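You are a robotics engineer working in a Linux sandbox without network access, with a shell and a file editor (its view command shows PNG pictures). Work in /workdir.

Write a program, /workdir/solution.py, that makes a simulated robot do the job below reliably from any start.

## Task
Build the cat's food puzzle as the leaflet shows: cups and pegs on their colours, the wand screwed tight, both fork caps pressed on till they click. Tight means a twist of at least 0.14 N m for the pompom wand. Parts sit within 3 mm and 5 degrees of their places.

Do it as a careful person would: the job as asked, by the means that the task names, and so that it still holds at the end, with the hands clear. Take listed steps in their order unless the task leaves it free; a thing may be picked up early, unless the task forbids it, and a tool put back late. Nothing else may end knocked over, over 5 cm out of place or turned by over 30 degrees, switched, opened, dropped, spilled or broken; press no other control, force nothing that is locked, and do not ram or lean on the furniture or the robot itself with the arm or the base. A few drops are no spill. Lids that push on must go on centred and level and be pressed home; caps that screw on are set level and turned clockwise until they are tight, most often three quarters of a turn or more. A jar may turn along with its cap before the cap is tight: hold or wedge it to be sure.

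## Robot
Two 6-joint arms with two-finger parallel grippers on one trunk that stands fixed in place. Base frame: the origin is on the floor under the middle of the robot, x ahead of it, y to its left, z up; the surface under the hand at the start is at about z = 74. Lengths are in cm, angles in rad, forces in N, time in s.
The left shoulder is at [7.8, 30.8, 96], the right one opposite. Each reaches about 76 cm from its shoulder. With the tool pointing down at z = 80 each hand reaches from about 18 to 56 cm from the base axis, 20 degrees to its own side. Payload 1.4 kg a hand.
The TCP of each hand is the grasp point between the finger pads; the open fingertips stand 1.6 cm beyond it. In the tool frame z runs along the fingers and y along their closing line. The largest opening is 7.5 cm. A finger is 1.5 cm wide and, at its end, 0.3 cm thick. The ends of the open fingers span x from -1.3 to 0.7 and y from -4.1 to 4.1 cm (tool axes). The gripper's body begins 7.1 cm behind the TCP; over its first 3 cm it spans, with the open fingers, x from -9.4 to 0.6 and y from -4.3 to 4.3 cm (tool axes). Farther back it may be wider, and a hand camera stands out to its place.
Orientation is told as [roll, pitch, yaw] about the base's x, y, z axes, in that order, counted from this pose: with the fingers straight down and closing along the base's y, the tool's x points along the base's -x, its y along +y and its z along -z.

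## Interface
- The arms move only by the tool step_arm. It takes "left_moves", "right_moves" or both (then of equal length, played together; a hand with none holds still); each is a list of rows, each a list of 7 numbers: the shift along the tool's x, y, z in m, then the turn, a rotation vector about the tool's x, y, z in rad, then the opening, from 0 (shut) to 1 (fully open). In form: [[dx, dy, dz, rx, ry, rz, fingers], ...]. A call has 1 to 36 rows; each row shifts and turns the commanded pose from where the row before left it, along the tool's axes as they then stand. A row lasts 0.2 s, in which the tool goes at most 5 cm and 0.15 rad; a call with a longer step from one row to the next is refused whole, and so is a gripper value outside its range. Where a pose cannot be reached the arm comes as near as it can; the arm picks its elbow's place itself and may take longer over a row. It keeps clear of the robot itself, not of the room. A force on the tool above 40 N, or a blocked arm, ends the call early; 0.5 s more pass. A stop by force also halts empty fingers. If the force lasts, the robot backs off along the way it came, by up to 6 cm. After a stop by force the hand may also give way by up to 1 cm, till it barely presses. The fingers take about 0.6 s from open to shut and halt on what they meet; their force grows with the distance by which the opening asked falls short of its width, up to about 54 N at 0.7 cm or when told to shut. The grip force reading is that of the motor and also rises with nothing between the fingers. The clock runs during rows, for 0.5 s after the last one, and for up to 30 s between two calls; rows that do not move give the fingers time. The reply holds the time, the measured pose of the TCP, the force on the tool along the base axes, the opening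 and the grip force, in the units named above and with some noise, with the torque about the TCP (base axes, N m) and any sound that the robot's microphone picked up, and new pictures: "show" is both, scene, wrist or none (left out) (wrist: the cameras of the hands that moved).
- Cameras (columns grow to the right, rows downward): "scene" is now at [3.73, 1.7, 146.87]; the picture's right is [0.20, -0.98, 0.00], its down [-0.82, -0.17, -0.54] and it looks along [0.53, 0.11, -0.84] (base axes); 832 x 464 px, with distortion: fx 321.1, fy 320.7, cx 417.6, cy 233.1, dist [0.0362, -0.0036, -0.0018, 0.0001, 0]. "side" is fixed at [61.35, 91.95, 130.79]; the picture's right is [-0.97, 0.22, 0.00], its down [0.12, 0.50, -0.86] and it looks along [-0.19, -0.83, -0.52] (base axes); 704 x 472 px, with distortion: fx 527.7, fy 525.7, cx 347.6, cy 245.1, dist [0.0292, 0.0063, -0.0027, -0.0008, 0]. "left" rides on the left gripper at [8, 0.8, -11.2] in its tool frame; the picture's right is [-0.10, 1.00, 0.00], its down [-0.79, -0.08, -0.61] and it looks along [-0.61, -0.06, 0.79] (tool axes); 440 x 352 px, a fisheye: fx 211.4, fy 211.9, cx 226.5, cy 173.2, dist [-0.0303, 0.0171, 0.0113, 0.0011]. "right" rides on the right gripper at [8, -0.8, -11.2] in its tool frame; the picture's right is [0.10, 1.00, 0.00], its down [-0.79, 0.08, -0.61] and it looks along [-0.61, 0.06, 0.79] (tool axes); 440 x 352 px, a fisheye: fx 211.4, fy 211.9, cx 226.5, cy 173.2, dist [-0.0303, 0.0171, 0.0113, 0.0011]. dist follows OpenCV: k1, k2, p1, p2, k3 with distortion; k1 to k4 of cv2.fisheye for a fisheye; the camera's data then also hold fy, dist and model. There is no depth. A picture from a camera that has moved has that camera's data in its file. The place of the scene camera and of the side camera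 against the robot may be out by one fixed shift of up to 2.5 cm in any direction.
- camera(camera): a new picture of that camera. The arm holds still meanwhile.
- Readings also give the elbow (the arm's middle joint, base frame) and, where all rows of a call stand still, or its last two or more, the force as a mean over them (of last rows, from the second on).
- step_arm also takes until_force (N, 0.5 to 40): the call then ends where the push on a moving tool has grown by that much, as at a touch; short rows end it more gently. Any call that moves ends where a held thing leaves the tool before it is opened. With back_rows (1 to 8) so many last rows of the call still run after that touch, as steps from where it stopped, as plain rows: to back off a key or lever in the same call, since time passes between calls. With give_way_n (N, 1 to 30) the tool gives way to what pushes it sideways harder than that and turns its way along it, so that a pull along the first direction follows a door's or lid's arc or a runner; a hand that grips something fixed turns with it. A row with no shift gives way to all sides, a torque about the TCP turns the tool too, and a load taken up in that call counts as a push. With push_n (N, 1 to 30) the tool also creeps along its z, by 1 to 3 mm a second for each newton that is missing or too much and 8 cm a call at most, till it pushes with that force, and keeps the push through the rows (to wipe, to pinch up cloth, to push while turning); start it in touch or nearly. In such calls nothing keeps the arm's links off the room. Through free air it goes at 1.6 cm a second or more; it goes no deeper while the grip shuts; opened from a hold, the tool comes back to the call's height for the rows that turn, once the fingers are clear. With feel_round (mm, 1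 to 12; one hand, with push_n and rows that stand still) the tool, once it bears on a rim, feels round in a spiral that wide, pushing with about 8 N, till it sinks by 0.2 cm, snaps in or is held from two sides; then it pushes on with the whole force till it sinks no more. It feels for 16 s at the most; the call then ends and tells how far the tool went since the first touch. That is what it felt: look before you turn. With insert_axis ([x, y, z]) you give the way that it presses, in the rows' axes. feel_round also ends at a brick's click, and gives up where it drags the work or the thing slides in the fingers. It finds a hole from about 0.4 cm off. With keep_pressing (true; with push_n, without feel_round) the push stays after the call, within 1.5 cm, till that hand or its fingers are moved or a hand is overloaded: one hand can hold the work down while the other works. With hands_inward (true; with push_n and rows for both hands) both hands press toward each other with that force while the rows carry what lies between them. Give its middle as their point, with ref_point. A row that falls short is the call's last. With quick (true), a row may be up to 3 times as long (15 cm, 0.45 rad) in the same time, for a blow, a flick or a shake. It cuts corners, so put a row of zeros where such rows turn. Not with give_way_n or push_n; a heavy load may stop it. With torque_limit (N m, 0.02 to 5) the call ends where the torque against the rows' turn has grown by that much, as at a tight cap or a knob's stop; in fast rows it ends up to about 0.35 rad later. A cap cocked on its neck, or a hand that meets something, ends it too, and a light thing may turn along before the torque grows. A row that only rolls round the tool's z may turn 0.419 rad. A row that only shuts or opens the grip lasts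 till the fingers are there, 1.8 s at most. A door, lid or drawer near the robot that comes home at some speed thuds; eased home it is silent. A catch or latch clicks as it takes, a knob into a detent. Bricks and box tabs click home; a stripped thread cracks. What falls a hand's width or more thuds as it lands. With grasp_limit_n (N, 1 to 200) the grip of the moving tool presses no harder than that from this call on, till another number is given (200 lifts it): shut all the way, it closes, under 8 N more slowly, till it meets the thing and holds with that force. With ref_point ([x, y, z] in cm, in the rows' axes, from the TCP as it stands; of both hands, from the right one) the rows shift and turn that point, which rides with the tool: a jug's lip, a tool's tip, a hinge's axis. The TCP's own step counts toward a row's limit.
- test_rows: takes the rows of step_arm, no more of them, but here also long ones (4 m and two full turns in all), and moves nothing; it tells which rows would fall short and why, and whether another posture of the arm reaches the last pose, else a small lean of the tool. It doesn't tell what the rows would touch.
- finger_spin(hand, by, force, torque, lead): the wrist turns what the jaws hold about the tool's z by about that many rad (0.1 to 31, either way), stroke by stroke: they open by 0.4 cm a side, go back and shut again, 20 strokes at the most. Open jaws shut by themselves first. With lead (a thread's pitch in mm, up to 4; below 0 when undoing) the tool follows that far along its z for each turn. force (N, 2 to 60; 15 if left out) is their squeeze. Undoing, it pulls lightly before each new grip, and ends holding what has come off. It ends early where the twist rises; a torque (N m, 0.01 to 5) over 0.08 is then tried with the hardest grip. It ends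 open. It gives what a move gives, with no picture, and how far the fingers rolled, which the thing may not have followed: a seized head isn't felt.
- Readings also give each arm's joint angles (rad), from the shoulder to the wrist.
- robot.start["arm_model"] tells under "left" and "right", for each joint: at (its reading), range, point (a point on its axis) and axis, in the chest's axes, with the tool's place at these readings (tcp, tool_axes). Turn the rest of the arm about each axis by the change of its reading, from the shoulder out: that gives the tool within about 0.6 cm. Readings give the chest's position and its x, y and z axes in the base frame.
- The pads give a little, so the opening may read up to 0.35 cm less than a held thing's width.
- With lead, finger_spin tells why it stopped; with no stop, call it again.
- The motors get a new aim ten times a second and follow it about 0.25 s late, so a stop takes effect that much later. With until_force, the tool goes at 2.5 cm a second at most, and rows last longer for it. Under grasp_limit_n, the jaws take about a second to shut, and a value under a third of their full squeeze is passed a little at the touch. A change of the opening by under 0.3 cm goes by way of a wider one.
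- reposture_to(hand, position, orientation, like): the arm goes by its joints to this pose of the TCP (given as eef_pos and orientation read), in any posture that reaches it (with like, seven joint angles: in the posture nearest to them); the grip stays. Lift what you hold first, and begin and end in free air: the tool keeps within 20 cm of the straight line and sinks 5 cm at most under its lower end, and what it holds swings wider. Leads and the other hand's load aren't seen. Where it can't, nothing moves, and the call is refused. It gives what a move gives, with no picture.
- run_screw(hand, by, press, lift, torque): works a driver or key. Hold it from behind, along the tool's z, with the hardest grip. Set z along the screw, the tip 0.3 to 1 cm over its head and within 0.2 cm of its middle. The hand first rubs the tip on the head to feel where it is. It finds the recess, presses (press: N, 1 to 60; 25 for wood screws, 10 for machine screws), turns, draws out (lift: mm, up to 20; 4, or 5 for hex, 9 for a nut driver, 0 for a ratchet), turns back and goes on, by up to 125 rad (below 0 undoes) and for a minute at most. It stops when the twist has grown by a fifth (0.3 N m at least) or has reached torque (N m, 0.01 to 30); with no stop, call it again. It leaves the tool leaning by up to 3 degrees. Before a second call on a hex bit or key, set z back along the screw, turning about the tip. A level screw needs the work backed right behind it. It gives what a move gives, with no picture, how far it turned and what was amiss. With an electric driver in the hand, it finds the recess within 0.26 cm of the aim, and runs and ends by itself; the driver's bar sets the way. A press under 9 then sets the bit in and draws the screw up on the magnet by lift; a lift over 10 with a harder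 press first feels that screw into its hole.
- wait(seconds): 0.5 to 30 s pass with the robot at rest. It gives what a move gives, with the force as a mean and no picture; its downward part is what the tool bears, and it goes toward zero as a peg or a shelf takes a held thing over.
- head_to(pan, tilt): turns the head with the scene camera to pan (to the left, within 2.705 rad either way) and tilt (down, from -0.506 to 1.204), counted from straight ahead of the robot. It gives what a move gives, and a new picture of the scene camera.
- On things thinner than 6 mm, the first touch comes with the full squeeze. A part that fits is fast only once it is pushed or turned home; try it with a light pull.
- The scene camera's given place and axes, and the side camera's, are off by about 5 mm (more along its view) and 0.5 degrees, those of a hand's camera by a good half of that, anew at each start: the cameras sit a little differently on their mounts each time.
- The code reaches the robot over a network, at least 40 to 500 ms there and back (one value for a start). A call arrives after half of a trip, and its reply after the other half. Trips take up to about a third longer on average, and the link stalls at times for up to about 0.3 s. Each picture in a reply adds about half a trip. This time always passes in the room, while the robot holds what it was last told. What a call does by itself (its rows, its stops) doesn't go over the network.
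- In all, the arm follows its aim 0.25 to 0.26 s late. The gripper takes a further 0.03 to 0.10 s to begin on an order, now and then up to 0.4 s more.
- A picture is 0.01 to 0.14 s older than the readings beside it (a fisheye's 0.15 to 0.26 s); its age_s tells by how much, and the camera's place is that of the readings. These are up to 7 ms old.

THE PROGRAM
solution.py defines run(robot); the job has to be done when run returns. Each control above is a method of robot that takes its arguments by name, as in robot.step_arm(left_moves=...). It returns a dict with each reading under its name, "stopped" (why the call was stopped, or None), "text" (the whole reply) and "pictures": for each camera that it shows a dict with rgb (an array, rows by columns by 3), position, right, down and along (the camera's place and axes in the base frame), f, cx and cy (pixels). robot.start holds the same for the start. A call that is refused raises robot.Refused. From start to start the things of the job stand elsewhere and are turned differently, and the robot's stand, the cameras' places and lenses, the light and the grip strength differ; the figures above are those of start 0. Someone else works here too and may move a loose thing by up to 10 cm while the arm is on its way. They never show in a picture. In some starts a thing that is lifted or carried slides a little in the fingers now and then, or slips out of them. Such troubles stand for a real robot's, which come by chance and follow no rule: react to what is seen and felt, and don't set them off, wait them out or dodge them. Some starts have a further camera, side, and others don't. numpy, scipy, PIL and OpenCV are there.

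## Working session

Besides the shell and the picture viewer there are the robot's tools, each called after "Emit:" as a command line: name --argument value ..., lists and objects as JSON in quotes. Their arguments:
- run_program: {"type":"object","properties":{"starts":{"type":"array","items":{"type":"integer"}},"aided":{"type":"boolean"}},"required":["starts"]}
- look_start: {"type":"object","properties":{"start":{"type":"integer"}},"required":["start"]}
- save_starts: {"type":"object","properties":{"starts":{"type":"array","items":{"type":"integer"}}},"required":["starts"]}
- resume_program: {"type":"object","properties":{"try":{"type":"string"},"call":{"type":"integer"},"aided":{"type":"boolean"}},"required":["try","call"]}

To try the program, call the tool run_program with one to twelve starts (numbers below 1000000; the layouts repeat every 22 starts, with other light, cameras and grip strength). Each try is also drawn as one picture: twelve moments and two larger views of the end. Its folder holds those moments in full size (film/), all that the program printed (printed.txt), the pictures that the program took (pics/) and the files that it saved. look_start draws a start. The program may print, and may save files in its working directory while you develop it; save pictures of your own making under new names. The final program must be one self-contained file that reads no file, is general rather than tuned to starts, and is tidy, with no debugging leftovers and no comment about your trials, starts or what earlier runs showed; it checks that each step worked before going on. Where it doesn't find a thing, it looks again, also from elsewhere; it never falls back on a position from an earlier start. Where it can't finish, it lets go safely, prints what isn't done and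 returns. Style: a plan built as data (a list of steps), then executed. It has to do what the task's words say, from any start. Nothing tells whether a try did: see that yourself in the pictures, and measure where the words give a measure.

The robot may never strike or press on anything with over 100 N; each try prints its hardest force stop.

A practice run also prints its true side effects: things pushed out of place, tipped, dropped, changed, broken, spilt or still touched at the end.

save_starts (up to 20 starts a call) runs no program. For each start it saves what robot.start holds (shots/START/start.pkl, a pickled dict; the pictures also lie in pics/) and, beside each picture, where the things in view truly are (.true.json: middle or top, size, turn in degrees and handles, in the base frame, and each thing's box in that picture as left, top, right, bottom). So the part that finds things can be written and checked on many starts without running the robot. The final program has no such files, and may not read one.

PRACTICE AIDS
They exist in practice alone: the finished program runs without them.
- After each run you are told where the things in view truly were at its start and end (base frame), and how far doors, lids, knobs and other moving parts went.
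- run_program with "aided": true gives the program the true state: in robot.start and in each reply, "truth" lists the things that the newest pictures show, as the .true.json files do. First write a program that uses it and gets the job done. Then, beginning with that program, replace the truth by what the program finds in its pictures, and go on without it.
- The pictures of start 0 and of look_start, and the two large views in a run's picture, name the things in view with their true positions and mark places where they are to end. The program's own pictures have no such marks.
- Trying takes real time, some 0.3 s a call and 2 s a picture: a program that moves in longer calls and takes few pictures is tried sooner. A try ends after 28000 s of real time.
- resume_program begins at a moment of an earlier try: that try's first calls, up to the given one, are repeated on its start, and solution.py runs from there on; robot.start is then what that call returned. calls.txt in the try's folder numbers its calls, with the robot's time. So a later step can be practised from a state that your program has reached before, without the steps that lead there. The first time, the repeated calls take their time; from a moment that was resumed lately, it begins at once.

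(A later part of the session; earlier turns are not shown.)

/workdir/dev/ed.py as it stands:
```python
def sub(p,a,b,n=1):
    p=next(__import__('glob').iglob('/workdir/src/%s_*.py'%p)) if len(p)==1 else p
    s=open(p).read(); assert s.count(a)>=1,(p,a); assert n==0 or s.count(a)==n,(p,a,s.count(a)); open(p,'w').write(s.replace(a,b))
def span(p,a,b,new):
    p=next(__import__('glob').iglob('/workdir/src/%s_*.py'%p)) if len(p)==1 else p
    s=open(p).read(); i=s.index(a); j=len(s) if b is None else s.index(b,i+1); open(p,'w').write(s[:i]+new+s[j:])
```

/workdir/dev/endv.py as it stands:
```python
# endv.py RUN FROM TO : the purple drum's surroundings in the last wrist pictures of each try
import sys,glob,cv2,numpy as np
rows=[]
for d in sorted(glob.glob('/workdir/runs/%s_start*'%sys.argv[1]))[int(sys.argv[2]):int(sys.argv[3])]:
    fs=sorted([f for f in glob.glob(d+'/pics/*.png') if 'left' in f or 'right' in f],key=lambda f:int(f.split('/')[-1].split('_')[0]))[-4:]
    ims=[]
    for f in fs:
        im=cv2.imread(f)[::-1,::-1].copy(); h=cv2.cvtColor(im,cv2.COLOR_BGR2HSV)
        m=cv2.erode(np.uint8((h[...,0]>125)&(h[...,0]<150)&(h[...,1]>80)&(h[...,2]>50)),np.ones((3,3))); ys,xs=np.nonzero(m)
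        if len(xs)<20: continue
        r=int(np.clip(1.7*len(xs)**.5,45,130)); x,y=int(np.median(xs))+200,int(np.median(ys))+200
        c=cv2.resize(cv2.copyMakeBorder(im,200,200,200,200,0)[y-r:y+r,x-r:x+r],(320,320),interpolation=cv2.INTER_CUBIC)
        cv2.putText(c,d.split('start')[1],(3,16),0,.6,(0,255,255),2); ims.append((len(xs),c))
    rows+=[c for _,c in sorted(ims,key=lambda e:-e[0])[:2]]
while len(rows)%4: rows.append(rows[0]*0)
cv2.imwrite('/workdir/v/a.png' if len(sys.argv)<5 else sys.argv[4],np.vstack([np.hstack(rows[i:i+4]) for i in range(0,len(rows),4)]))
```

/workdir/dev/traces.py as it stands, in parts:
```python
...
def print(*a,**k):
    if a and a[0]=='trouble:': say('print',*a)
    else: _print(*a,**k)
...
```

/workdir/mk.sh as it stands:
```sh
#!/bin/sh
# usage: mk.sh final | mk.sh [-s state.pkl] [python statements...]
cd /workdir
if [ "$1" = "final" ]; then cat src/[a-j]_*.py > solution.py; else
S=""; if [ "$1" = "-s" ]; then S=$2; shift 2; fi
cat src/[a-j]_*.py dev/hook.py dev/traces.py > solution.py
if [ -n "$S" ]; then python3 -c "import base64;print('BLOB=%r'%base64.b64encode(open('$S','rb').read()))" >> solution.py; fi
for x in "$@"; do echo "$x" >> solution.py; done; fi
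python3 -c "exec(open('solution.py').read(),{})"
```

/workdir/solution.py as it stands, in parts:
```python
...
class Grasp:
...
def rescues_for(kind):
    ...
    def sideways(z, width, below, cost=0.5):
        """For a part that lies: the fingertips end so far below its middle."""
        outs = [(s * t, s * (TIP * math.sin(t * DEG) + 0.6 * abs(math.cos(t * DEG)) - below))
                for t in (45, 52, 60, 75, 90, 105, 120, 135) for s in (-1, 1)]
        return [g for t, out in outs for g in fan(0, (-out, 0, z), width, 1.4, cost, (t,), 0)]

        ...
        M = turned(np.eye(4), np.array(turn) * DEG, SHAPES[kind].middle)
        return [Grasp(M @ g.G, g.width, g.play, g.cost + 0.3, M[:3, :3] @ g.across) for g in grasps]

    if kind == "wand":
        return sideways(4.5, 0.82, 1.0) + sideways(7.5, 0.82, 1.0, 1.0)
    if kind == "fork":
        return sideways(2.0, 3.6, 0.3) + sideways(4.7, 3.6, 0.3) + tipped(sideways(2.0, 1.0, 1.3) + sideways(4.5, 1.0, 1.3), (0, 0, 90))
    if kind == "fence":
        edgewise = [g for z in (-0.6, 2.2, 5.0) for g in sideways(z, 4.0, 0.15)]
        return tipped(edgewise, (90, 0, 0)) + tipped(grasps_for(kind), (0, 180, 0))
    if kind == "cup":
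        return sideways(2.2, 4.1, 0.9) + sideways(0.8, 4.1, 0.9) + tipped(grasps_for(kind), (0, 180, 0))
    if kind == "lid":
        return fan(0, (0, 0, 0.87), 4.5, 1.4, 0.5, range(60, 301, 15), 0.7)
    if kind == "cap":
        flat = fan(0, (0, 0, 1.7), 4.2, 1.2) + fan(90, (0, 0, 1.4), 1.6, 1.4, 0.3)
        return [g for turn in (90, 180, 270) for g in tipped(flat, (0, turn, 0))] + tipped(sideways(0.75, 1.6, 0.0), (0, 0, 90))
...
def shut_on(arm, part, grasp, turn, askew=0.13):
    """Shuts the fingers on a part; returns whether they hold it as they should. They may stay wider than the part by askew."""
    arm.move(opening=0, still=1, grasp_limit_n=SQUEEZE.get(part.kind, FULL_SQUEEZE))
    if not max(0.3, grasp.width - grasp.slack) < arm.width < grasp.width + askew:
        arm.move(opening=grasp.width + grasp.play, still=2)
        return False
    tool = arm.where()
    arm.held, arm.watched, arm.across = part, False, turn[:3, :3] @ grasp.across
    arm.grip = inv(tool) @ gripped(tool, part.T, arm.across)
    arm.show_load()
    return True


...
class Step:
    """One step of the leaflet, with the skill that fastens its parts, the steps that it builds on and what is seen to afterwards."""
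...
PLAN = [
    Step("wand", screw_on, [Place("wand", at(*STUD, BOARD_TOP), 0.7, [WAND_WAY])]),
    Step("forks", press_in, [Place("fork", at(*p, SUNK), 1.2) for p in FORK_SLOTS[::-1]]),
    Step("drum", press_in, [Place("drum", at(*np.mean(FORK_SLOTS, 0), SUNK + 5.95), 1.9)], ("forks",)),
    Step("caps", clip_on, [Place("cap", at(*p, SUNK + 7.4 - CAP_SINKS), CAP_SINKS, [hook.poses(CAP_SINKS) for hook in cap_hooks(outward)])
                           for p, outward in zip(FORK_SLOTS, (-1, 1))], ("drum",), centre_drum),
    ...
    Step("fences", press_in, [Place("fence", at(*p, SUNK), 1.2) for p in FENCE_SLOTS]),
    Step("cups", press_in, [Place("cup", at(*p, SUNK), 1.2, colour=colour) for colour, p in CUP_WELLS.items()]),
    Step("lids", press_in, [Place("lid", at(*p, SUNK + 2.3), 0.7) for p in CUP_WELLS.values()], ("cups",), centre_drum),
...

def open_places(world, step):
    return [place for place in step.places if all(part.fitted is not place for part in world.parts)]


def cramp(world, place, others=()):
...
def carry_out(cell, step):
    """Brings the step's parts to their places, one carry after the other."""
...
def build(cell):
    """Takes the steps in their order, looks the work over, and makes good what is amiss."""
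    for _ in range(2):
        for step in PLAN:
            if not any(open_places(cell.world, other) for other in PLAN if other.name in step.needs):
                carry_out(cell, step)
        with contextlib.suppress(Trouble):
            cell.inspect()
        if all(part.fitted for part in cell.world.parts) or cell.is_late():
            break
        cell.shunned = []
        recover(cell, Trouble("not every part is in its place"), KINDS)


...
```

```bash
cd /workdir && python3 - <<'E'
import sys; sys.path.insert(0,'dev')
from ed import *
sub('f','sideways(z, 4.0, 0.15)','sideways(z, 4.4, 0.15)')
E
./mk.sh final && cp solution.py /tmp/final_3.py && diff /tmp/final_2.py solution.py; python3 - <<'E'
s=open('/workdir/solution.py').read()
old="    if not max(0.3, grasp.width - grasp.slack) < arm.width"
assert s.count(old)==1
s=s.replace(old,"    print('shut', part.kind, round(arm.width,2), grasp.width)\n"+old)
old='    Step("cups", press_in'
i=s.index(old); j=s.index("]\n\n\ndef open_places")
s=s.replace("            if not any(open_places(cell.world, other) for other in PLAN if other.name in step.needs):\n                carry_out(cell, step)\n","            if step.name == 'fences':\n                carry_out(cell, step)\n                return\n")
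open('/workdir/solution.py','w').write(s)
E
diff /tmp/final_3.py solution.py; tail -25 solution.py
```

```text
1144c1144
<         edgewise = [g for z in (-0.6, 2.2, 5.0) for g in sideways(z, 4.0, 0.15)]
---
>         edgewise = [g for z in (-0.6, 2.2, 5.0) for g in sideways(z, 4.4, 0.15)]
2228a2229
>     print('shut', part.kind, round(arm.width,2), grasp.width)
2895c2896
<             if not any(open_places(cell.world, other) for other in PLAN if other.name in step.needs):
---
>             if step.name == 'fences':
2896a2898
>                 return
def survey(cell):
    """Finds everything on the table, beginning anew if something comes between."""
    for _ in range(2):
        try:
            return cell.survey()
        except Trouble as trouble:
            print("trouble:", trouble)
    cell.survey()


def run(robot):
    cell = Cell(robot)
    try:
        survey(cell)
        bring_board_near(cell)
        build(cell)
    except (Trouble, robot.Refused) as trouble:
        print("giving up:", trouble)
    try:
        empty_hands(cell, ())
        cell.park()
    except (Trouble, robot.Refused) as trouble:
        print("the hands could not be put away:", trouble)
    missing = [step.name for step in PLAN if open_places(cell.world, step)]
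    print("not done: " + ", ".join(missing) if missing else "the puzzle is built")
```

Emit:
resume_program --try "047_start160" --call 663

```text
start 160: the program crashed; ended at 1465 s after 0 calls; force stops 0; side effects: none; picture: runs/048_start160/film.png
truly, at the start (base frame, cm): puzzle board middle [44.8, 22.8, 75.6], turned 179.0 degrees; treat cup middle [66.1, 35.1, 75.5], turned -172.0 degrees; cup lid middle [69.8, 50.2, 75.5], turned -77.0 degrees; treat cup middle [45.6, 40.5, 75.5], turned -171.0 degrees; cup lid middle [29.1, 43.6, 75.5], turned 78.0 degrees; treat cup middle [38.3, 67.3, 75.5], turned -4.0 degrees; cup lid middle [60.1, 55.0, 75.5], turned 115.0 degrees; wavy fence middle [44.3, -11.2, 76.6], turned -74.0 degrees; wavy fence middle [45.4, -15.0, 76.6], turned -74.0 degrees; wavy fence middle [46.6, -18.8, 76.6], turned -74.0 degrees; tall peg middle [57.4, -9.7, 77.9], turned -74.0 degrees; tall peg middle [52.5, -8.8, 77.9], turned -74.0 degrees; tall peg middle [55.1, -17.6, 77.9], turned -74.0 degrees; short peg middle [45.0, 0.5, 76.2], turned -22.0 degrees; short peg middle [37.7, 9.5, 76.2], turned -90.0 degrees; drum fork middle [48.0, -23.6, 78.1], turned -74.0 degrees
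truly, at the end (base frame, cm): puzzle board middle [44.8, 22.8, 75.6], turned 179.0 degrees; treat cup middle [66.1, 35.1, 75.5], turned -172.0 degrees; cup lid middle [75.5, 49.7, 75.5], turned -74.0 degrees; treat cup middle [45.6, 40.5, 75.5], turned -171.0 degrees; cup lid middle [29.1, 43.6, 75.5], turned 78.0 degrees; treat cup middle [38.3, 67.3, 75.5], turned -4.0 degrees; cup lid middle [60.1, 55.0, 75.5], turned 115.0 degrees; wavy fence middle [35.6, 29.5, 76.9], turned 167.0 degrees; wavy fence middle [38.3, 27.7, 77.4], turned 179.0 degrees; wavy fence middle [31.1, 27.8, 77.4], turned 179.0 degrees; tall peg middle [31.1, 15.0, 78.7], turned -42.0 degrees; tall peg middle [35.5, 15.0, 78.7], turned -42.0 degrees; tall peg middle [39.9, 14.9, 78.7], turned -41.0 degrees; short peg middle [33.3, 19.4, 77.5], turned -7.0 degrees; short peg middle [37.7, 19.3, 77.5], turned -85.0 degrees; drum fork middle [47.3, 17.7, 78.9], turned -1.0 degrees
Traceback (most recent call last):
  File "solution.py", line 2918, in run
    cell = Cell(robot)
  File "solution.py", line 2004, in __init__
    self.arms = {side: Arm(robot, self.world, side) for side in SIDE}
                       ~~~^^^^^^^^^^^^^^^^^^^^^^^^^
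  File "solution.py", line 1638, in __init__
    self.camera = pose(rot(rotvec((inv(self.told) @ View(self.picture).given)[:3, :3])), LENS + (0, 0.8 * SIDE[side], 0))
                                                    ~~~~^^^^^^^^^^^^^^
  File "solution.py", line 409, in __init__
    self.rgb = np.asarray(picture["rgb"])
                          ~~~~~~~^^^^^^^
TypeError: 'NoneType' object is not subscriptable
```

```bash
cd /workdir && cp solution.py /tmp/debug_3.py && cp /tmp/final_3.py solution.py && diff /tmp/final_2.py solution.py; nproc; uptime; for d in runs/047_start1*; do echo $d $(stat -c %y $d/solution.py | cut -c12-19) $(stat -c %y $d/printed.txt | cut -c12-19) $(stat -c %y $d/film.png | cut -c12-19) $(wc -l < $d/calls.txt); done; ls -la --time-style=full-iso runs/048_start160 runs/046*/film.png runs/046*/solution.py; stat -c %y /tmp/final_2.py /tmp/src_047
```

```text
1144c1144
<         edgewise = [g for z in (-0.6, 2.2, 5.0) for g in sideways(z, 4.0, 0.15)]
---
>         edgewise = [g for z in (-0.6, 2.2, 5.0) for g in sideways(z, 4.4, 0.15)]
2
 17:27:25 up  5:11,  0 users,  load average: 0.02, 0.03, 0.05
runs/047_start158 15:55:26 16:39:22 00:00:00 892
runs/047_start159 15:56:19 16:34:13 00:00:00 816
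runs/047_start160 15:55:52 16:47:17 00:00:00 1099
runs/047_start161 15:56:24 16:31:55 00:00:00 792
runs/047_start162 15:56:23 16:30:56 00:00:00 738
runs/047_start163 15:55:26 16:30:48 00:00:00 767
runs/047_start164 15:55:25 16:31:23 00:00:00 805
runs/047_start165 15:55:51 16:30:08 00:00:00 741
runs/047_start166 15:55:24 16:36:06 00:00:00 939
runs/047_start167 15:55:49 16:48:17 00:00:00 1004
runs/047_start168 15:56:25 16:28:59 00:00:00 725
runs/047_start169 15:55:47 16:30:58 00:00:00 773
-rw-r--r-- 1 agent agent 1343780 1970-01-01 00:00:00.000000000 +0000 runs/046_start156/film.png
-rw-r--r-- 1 agent agent  152370 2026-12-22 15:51:27.080079601 +0000 runs/046_start156/solution.py

runs/048_start160:
total 1492
drwxr-xr-x   4 agent agent    4096 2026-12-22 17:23:22.382161828 +0000 .
drwxr-xr-x 189 agent agent    4096 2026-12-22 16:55:34.532856732 +0000 ..
-rw-r--r--   1 agent agent   14051 1970-01-01 00:00:00.000000000 +0000 calls.txt
drwxr-xr-x   2 agent agent    4096 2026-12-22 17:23:22.374161828 +0000 film
-rw-r--r--   1 agent agent 1338324 1970-01-01 00:00:00.000000000 +0000 film.png
drwxr-xr-x   2 agent agent    4096 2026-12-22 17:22:19.557007181 +0000 pics
-rw-r--r--   1 agent agent     897 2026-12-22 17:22:19.598159180 +0000 printed.txt
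-rw-r--r--   1 agent agent  149589 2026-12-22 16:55:34.541186958 +0000 solution.py
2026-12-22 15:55:03.361641418 +0000
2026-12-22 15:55:03.365515331 +0000
```

Emit:
run_program --starts '[170,171,172,173]'

```text
start 170: the program ran to its end; ended at 2025 s after 806 calls; force stops 0; side effects: none; picture: runs/049_start170/film.png
truly, at the start (base frame, cm): puzzle board middle [51.8, 6.9, 75.6], turned 5.0 degrees; treat cup middle [46.3, 31.0, 75.5], turned 101.0 degrees; cup lid middle [45.0, 40.0, 75.5], turned 52.0 degrees; treat cup middle [34.2, 25.9, 75.5], turned 127.0 degrees; cup lid middle [47.2, 56.0, 75.5], turned 99.0 degrees; treat cup middle [48.4, 64.0, 75.5], turned -105.0 degrees; cup lid middle [36.4, 42.8, 75.5], turned 123.0 degrees; wavy fence middle [43.0, -12.4, 76.6], turned -109.0 degrees; wavy fence middle [41.7, -16.2, 76.6], turned -109.0 degrees; wavy fence middle [40.4, -19.9, 76.6], turned -109.0 degrees; tall peg middle [54.5, -18.8, 77.9], turned -109.0 degrees; tall peg middle [51.0, -15.2, 77.9], turned -109.0 degrees; tall peg middle [48.0, -23.9, 77.9], turned -109.0 degrees; short peg middle [68.0, -12.4, 76.2], turned -71.0 degrees; short peg middle [44.5, -39.5, 74.8], turned -19.0 degrees; drum fork middle [38.7, -24.7, 78.1], turned -109.0 degrees
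truly, at the end (base frame, cm): puzzle board middle [42.2, 4.5, 75.6], turned -24.0 degrees; treat cup middle [28.4, 3.4, 76.7], turned 46.0 degrees; cup lid middle [33.8, 0.8, 79.0], turned -2.0 degrees; treat cup middle [33.8, 0.9, 76.7], turned 95.0 degrees; cup lid middle [39.3, -1.4, 79.0], turned 27.0 degrees; treat cup middle [39.3, -1.4, 76.7], turned 177.0 degrees; cup lid middle [28.4, 3.4, 79.0], turned 42.0 degrees; wavy fence middle [52.9, -5.4, 77.4], turned -23.0 degrees; wavy fence middle [49.6, -4.0, 77.4], turned -24.0 degrees; wavy fence middle [46.3, -2.5, 77.4], turned -24.0 degrees; tall peg middle [53.8, 8.2, 78.7], turned -64.0 degrees; tall peg middle [49.7, 9.9, 78.7], turned -69.0 degrees; tall peg middle [57.9, 6.4, 78.7], turned -74.0 degrees; short peg middle [50.1, 5.0, 77.5], turned -25.0 degrees; short peg middle [54.0, 3.3, 77.5], turned 91.0 degrees; drum fork middle [41.8, 10.1, 78.9], turned -24.0 degrees
trouble: the cap can't be handed over
trouble: the fingers did not shut on the short peg
trouble: the tall peg slipped out of the fingers
the puzzle is built

start 171: the program ran to its end; ended at 2461 s after 960 calls; force stops 0; side effects: none; picture: runs/049_start171/film.png
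truly, at the start (base frame, cm): puzzle board middle [42.7, 10.6, 75.6], turned -175.0 degrees; treat cup middle [35.2, 26.7, 75.5], turned -99.0 degrees; cup lid middle [60.6, 29.4, 75.5], turned -75.0 degrees; treat cup middle [41.8, 51.1, 75.5], turned 141.0 degrees; cup lid middle [53.7, 37.0, 75.5], turned 157.0 degrees; treat cup middle [41.9, 26.9, 75.5], turned -67.0 degrees; cup lid middle [51.6, 48.3, 75.5], turned 96.0 degrees; wavy fence middle [36.5, -14.2, 76.6], turned -93.0 degrees; wavy fence middle [36.3, -18.2, 76.6], turned -93.0 degrees; wavy fence middle [36.1, -22.2, 76.6], turned -93.0 degrees; tall peg middle [49.4, -17.2, 77.9], turned -93.0 degrees; tall peg middle [45.0, -14.7, 77.9], turned -93.0 degrees; tall peg middle [44.5, -23.9, 77.9], turned -93.0 degrees; short peg middle [78.7, -11.4, 76.2], turned 117.0 degrees; short peg middle [41.8, -7.2, 76.2], turned -117.0 degrees; drum fork middle [35.8, -27.2, 78.1], turned -93.0 degrees
truly, at the end (base frame, cm): puzzle board middle [42.7, 10.6, 75.6], turned -175.0 degrees; treat cup middle [54.2, 18.2, 76.7], turned -9.0 degrees; cup lid middle [42.3, 17.2, 79.0], turned -88.0 degrees; treat cup middle [48.3, 17.7, 76.7], turned 57.0 degrees; cup lid middle [54.2, 18.2, 79.0], turned 133.0 degrees; treat cup middle [42.3, 17.1, 76.7], turned -56.0 degrees; cup lid middle [48.2, 17.7, 79.0], turned 53.0 degrees; wavy fence middle [35.7, 14.8, 77.4], turned -175.0 degrees; wavy fence middle [28.6, 14.2, 77.4], turned 5.0 degrees; wavy fence middle [32.1, 14.5, 77.4], turned 5.0 degrees; tall peg middle [29.9, 1.4, 78.7], turned -33.0 degrees; tall peg middle [34.2, 1.8, 78.7], turned -56.0 degrees; tall peg middle [38.6, 2.2, 78.7], turned -86.0 degrees; short peg middle [31.6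, 6.0, 77.5], turned 40.0 degrees; short peg middle [36.1, 6.4, 77.5], turned -20.0 degrees; drum fork middle [45.7, 5.8, 78.9], turned 5.0 degrees
trouble: the short peg can't be handed over
the puzzle is built

start 172: the program ran to its end; ended at 1926 s after 855 calls; force stops 0; side effects: none; picture: runs/049_start172/film.png
truly, at the start (base frame, cm): puzzle board middle [54.2, 5.7, 75.6], turned 89.0 degrees; treat cup middle [44.1, 33.7, 75.5], turned 14.0 degrees; cup lid middle [64.6, 45.8, 75.5], turned 130.0 degrees; treat cup middle [37.8, 61.2, 75.5], turned 155.0 degrees; cup lid middle [35.3, 14.6, 75.5], turned -91.0 degrees; treat cup middle [30.3, 24.9, 75.5], turned 6.0 degrees; cup lid middle [61.6, 58.3, 75.5], turned 5.0 degrees; wavy fence middle [47.5, -15.5, 76.6], turned -90.0 degrees; wavy fence middle [47.5, -19.5, 76.6], turned -90.0 degrees; wavy fence middle [47.5, -23.5, 76.6], turned -90.0 degrees; tall peg middle [60.5, -17.8, 77.9], turned -90.0 degrees; tall peg middle [56.0, -15.5, 77.9], turned -90.0 degrees; tall peg middle [56.0, -24.7, 77.9], turned -90.0 degrees; short peg middle [39.2, -4.5, 76.2], turned -50.0 degrees; short peg middle [69.1, -2.1, 76.2], turned -177.0 degrees; drum fork middle [47.5, -28.5, 78.1], turned -90.0 degrees
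truly, at the end (base frame, cm): puzzle board middle [42.8, 7.4, 75.6], turned 71.0 degrees; treat cup middle [45.2, -6.3, 76.7], turned -32.0 degrees; cup lid middle [47.1, -0.6, 79.0], turned 66.0 degrees; treat cup middle [47.1, -0.6, 76.7], turned 72.0 degrees; cup lid middle [45.2, -6.3, 79.0], turned -101.0 degrees; treat cup middle [49.0, 5.0, 76.7], turned -10.0 degrees; cup lid middle [49.0, 5.0, 79.0], turned -117.0 degrees; wavy fence middle [50.6, 15.5, 77.4], turned -109.0 degrees; wavy fence middle [49.5, 12.1, 77.4], turned 72.0 degrees; wavy fence middle [51.7, 18.9, 77.4], turned -109.0 degrees; tall peg middle [39.6, 22.9, 78.7], turned -39.0 degrees; tall peg middle [38.2, 18.7, 78.7], turned -59.0 degrees; tall peg middle [36.7, 14.6, 78.7], turned -50.0 degrees; short peg middle [41.7, 15.2, 77.5], turned -56.0 degrees; short peg middle [43.1, 19.4, 77.5], turned 174.0 degrees; drum fork middle [33.7, -3.9, 78.9], turned -109.0 degrees
trouble: the cap lies elsewhere
trouble: the cap lies a little otherwise
the puzzle is built

start 173: the program ran to its end; ended at 2063 s after 798 calls; force stops 1, the hardest at 40 N; side effects: none; picture: runs/049_start173/film.png
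truly, at the start (base frame, cm): puzzle board middle [43.4, -3.8, 75.6], turned 2.0 degrees; treat cup middle [45.9, 20.0, 75.5], turned 99.0 degrees; cup lid middle [30.3, 44.1, 75.5], turned -148.0 degrees; treat cup middle [34.9, 13.0, 75.5], turned 149.0 degrees; cup lid middle [43.5, 44.7, 75.5], turned -45.0 degrees; treat cup middle [65.2, 7.4, 75.5], turned 114.0 degrees; cup lid middle [60.9, 32.2, 75.5], turned -108.0 degrees; wavy fence middle [51.4, -22.3, 76.6], turned -106.0 degrees; wavy fence middle [50.4, -26.1, 76.6], turned -106.0 degrees; wavy fence middle [49.3, -30.0, 76.6], turned -106.0 degrees; tall peg middle [63.4, -28.0, 77.9], turned -106.0 degrees; tall peg middle [59.6, -24.6, 77.9], turned -106.0 degrees; tall peg middle [57.2, -33.4, 77.9], turned -106.0 degrees; short peg middle [67.7, -7.3, 76.2], turned 31.0 degrees; short peg middle [66.9, -12.4, 76.2], turned 22.0 degrees; drum fork middle [48.0, -34.8, 78.1], turned -106.0 degrees
truly, at the end (base frame, cm): puzzle board middle [39.3, -1.9, 75.6], turned -12.0 degrees; treat cup middle [26.0, -5.7, 76.7], turned 49.0 degrees; cup lid middle [25.9, -5.8, 79.0], turned 118.0 degrees; treat cup middle [31.8, -7.0, 76.7], turned -9.0 degrees; cup lid middle [31.8, -7.0, 79.0], turned -126.0 degrees; treat cup middle [37.6, -8.3, 76.7], turned 113.0 degrees; cup lid middle [37.7, -8.2, 79.0], turned -164.0 degrees; wavy fence middle [51.8, -9.5, 77.4], turned -12.0 degrees; wavy fence middle [48.2, -8.8, 77.4], turned -12.0 degrees; wavy fence middle [44.7, -8.0, 77.4], turned -12.0 degrees; tall peg middle [54.3, 3.0, 78.7], turned -52.0 degrees; tall peg middle [50.0, 4.0, 78.7], turned -52.0 degrees; tall peg middle [45.6, 4.8, 78.7], turned -63.0 degrees; short peg middle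 [51.2, -0.8, 77.5], turned 50.0 degrees; short peg middle [46.9, 0.2, 77.5], turned 100.0 degrees; drum fork middle [37.8, 3.5, 78.9], turned 168.0 degrees
trouble: the arm was stopped on its way
trouble: the drum lies a little otherwise
trouble: the drum is not where it was
the puzzle is built
```

```bash
cd /workdir && cmp solution.py runs/049_start170/solution.py && echo same_as_run; mkdir -p v; timeout 20 python3 dev/endv.py 049 0 4 v/e049.png; timeout 20 python3 dev/endv.py 047 6 12 v/e047.png
```

```text
same_as_run
```

View /workdir/v/e049.png

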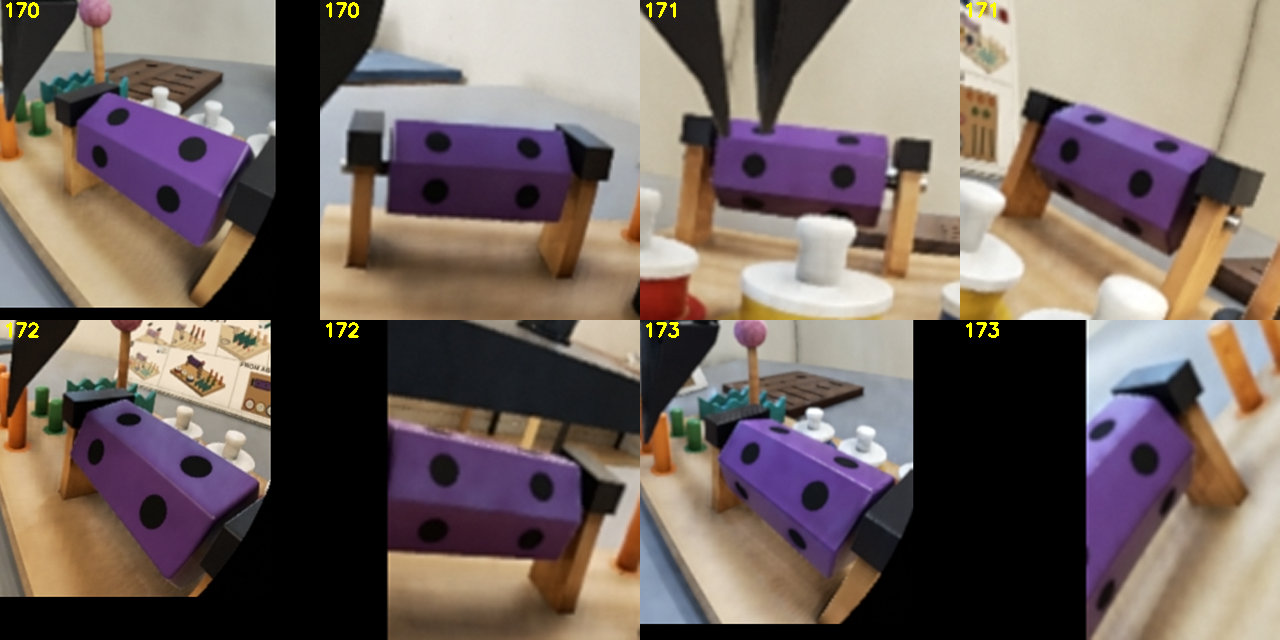

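View /workdir/v/e047.png

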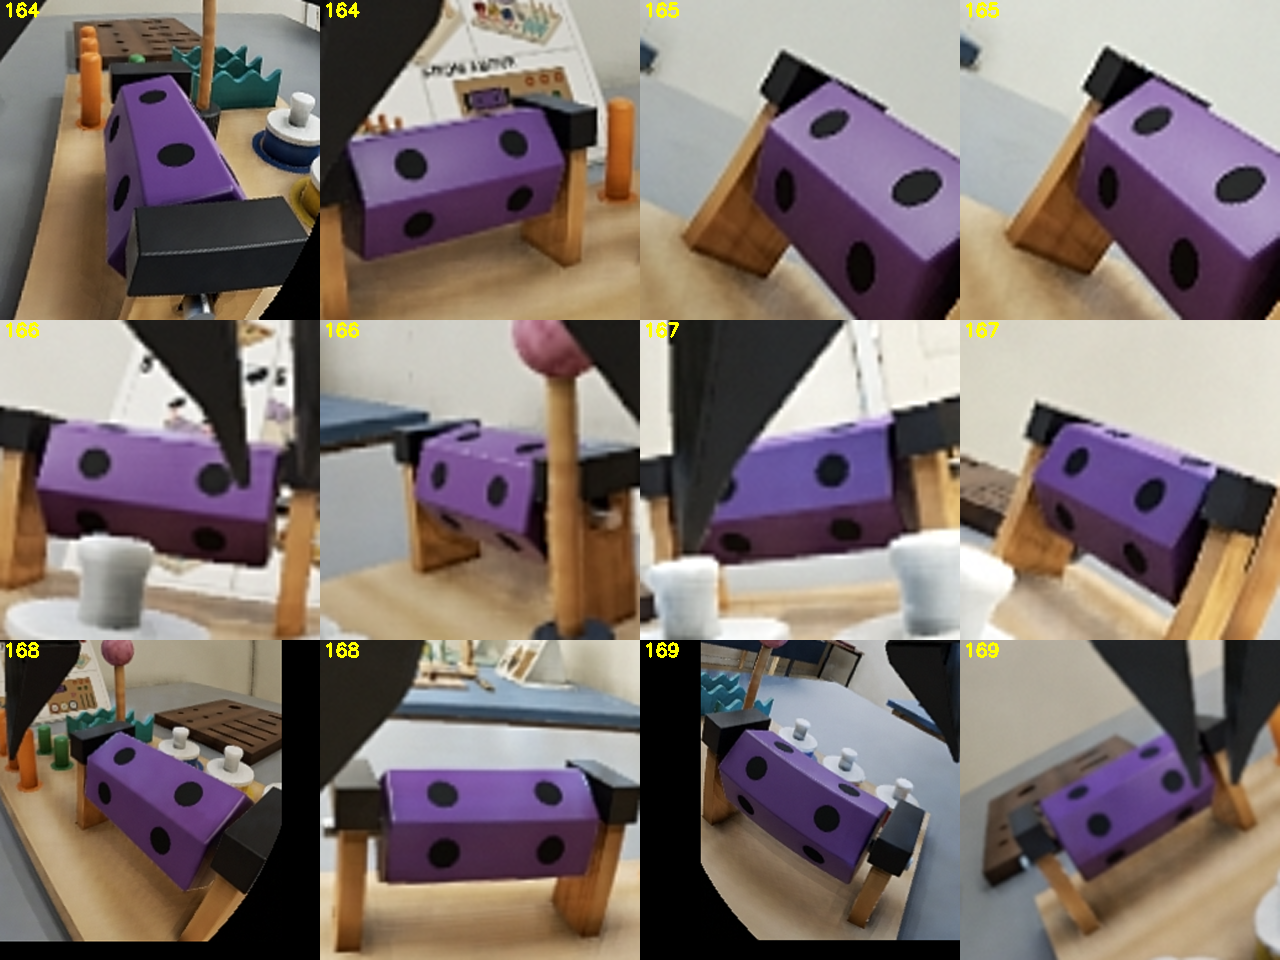

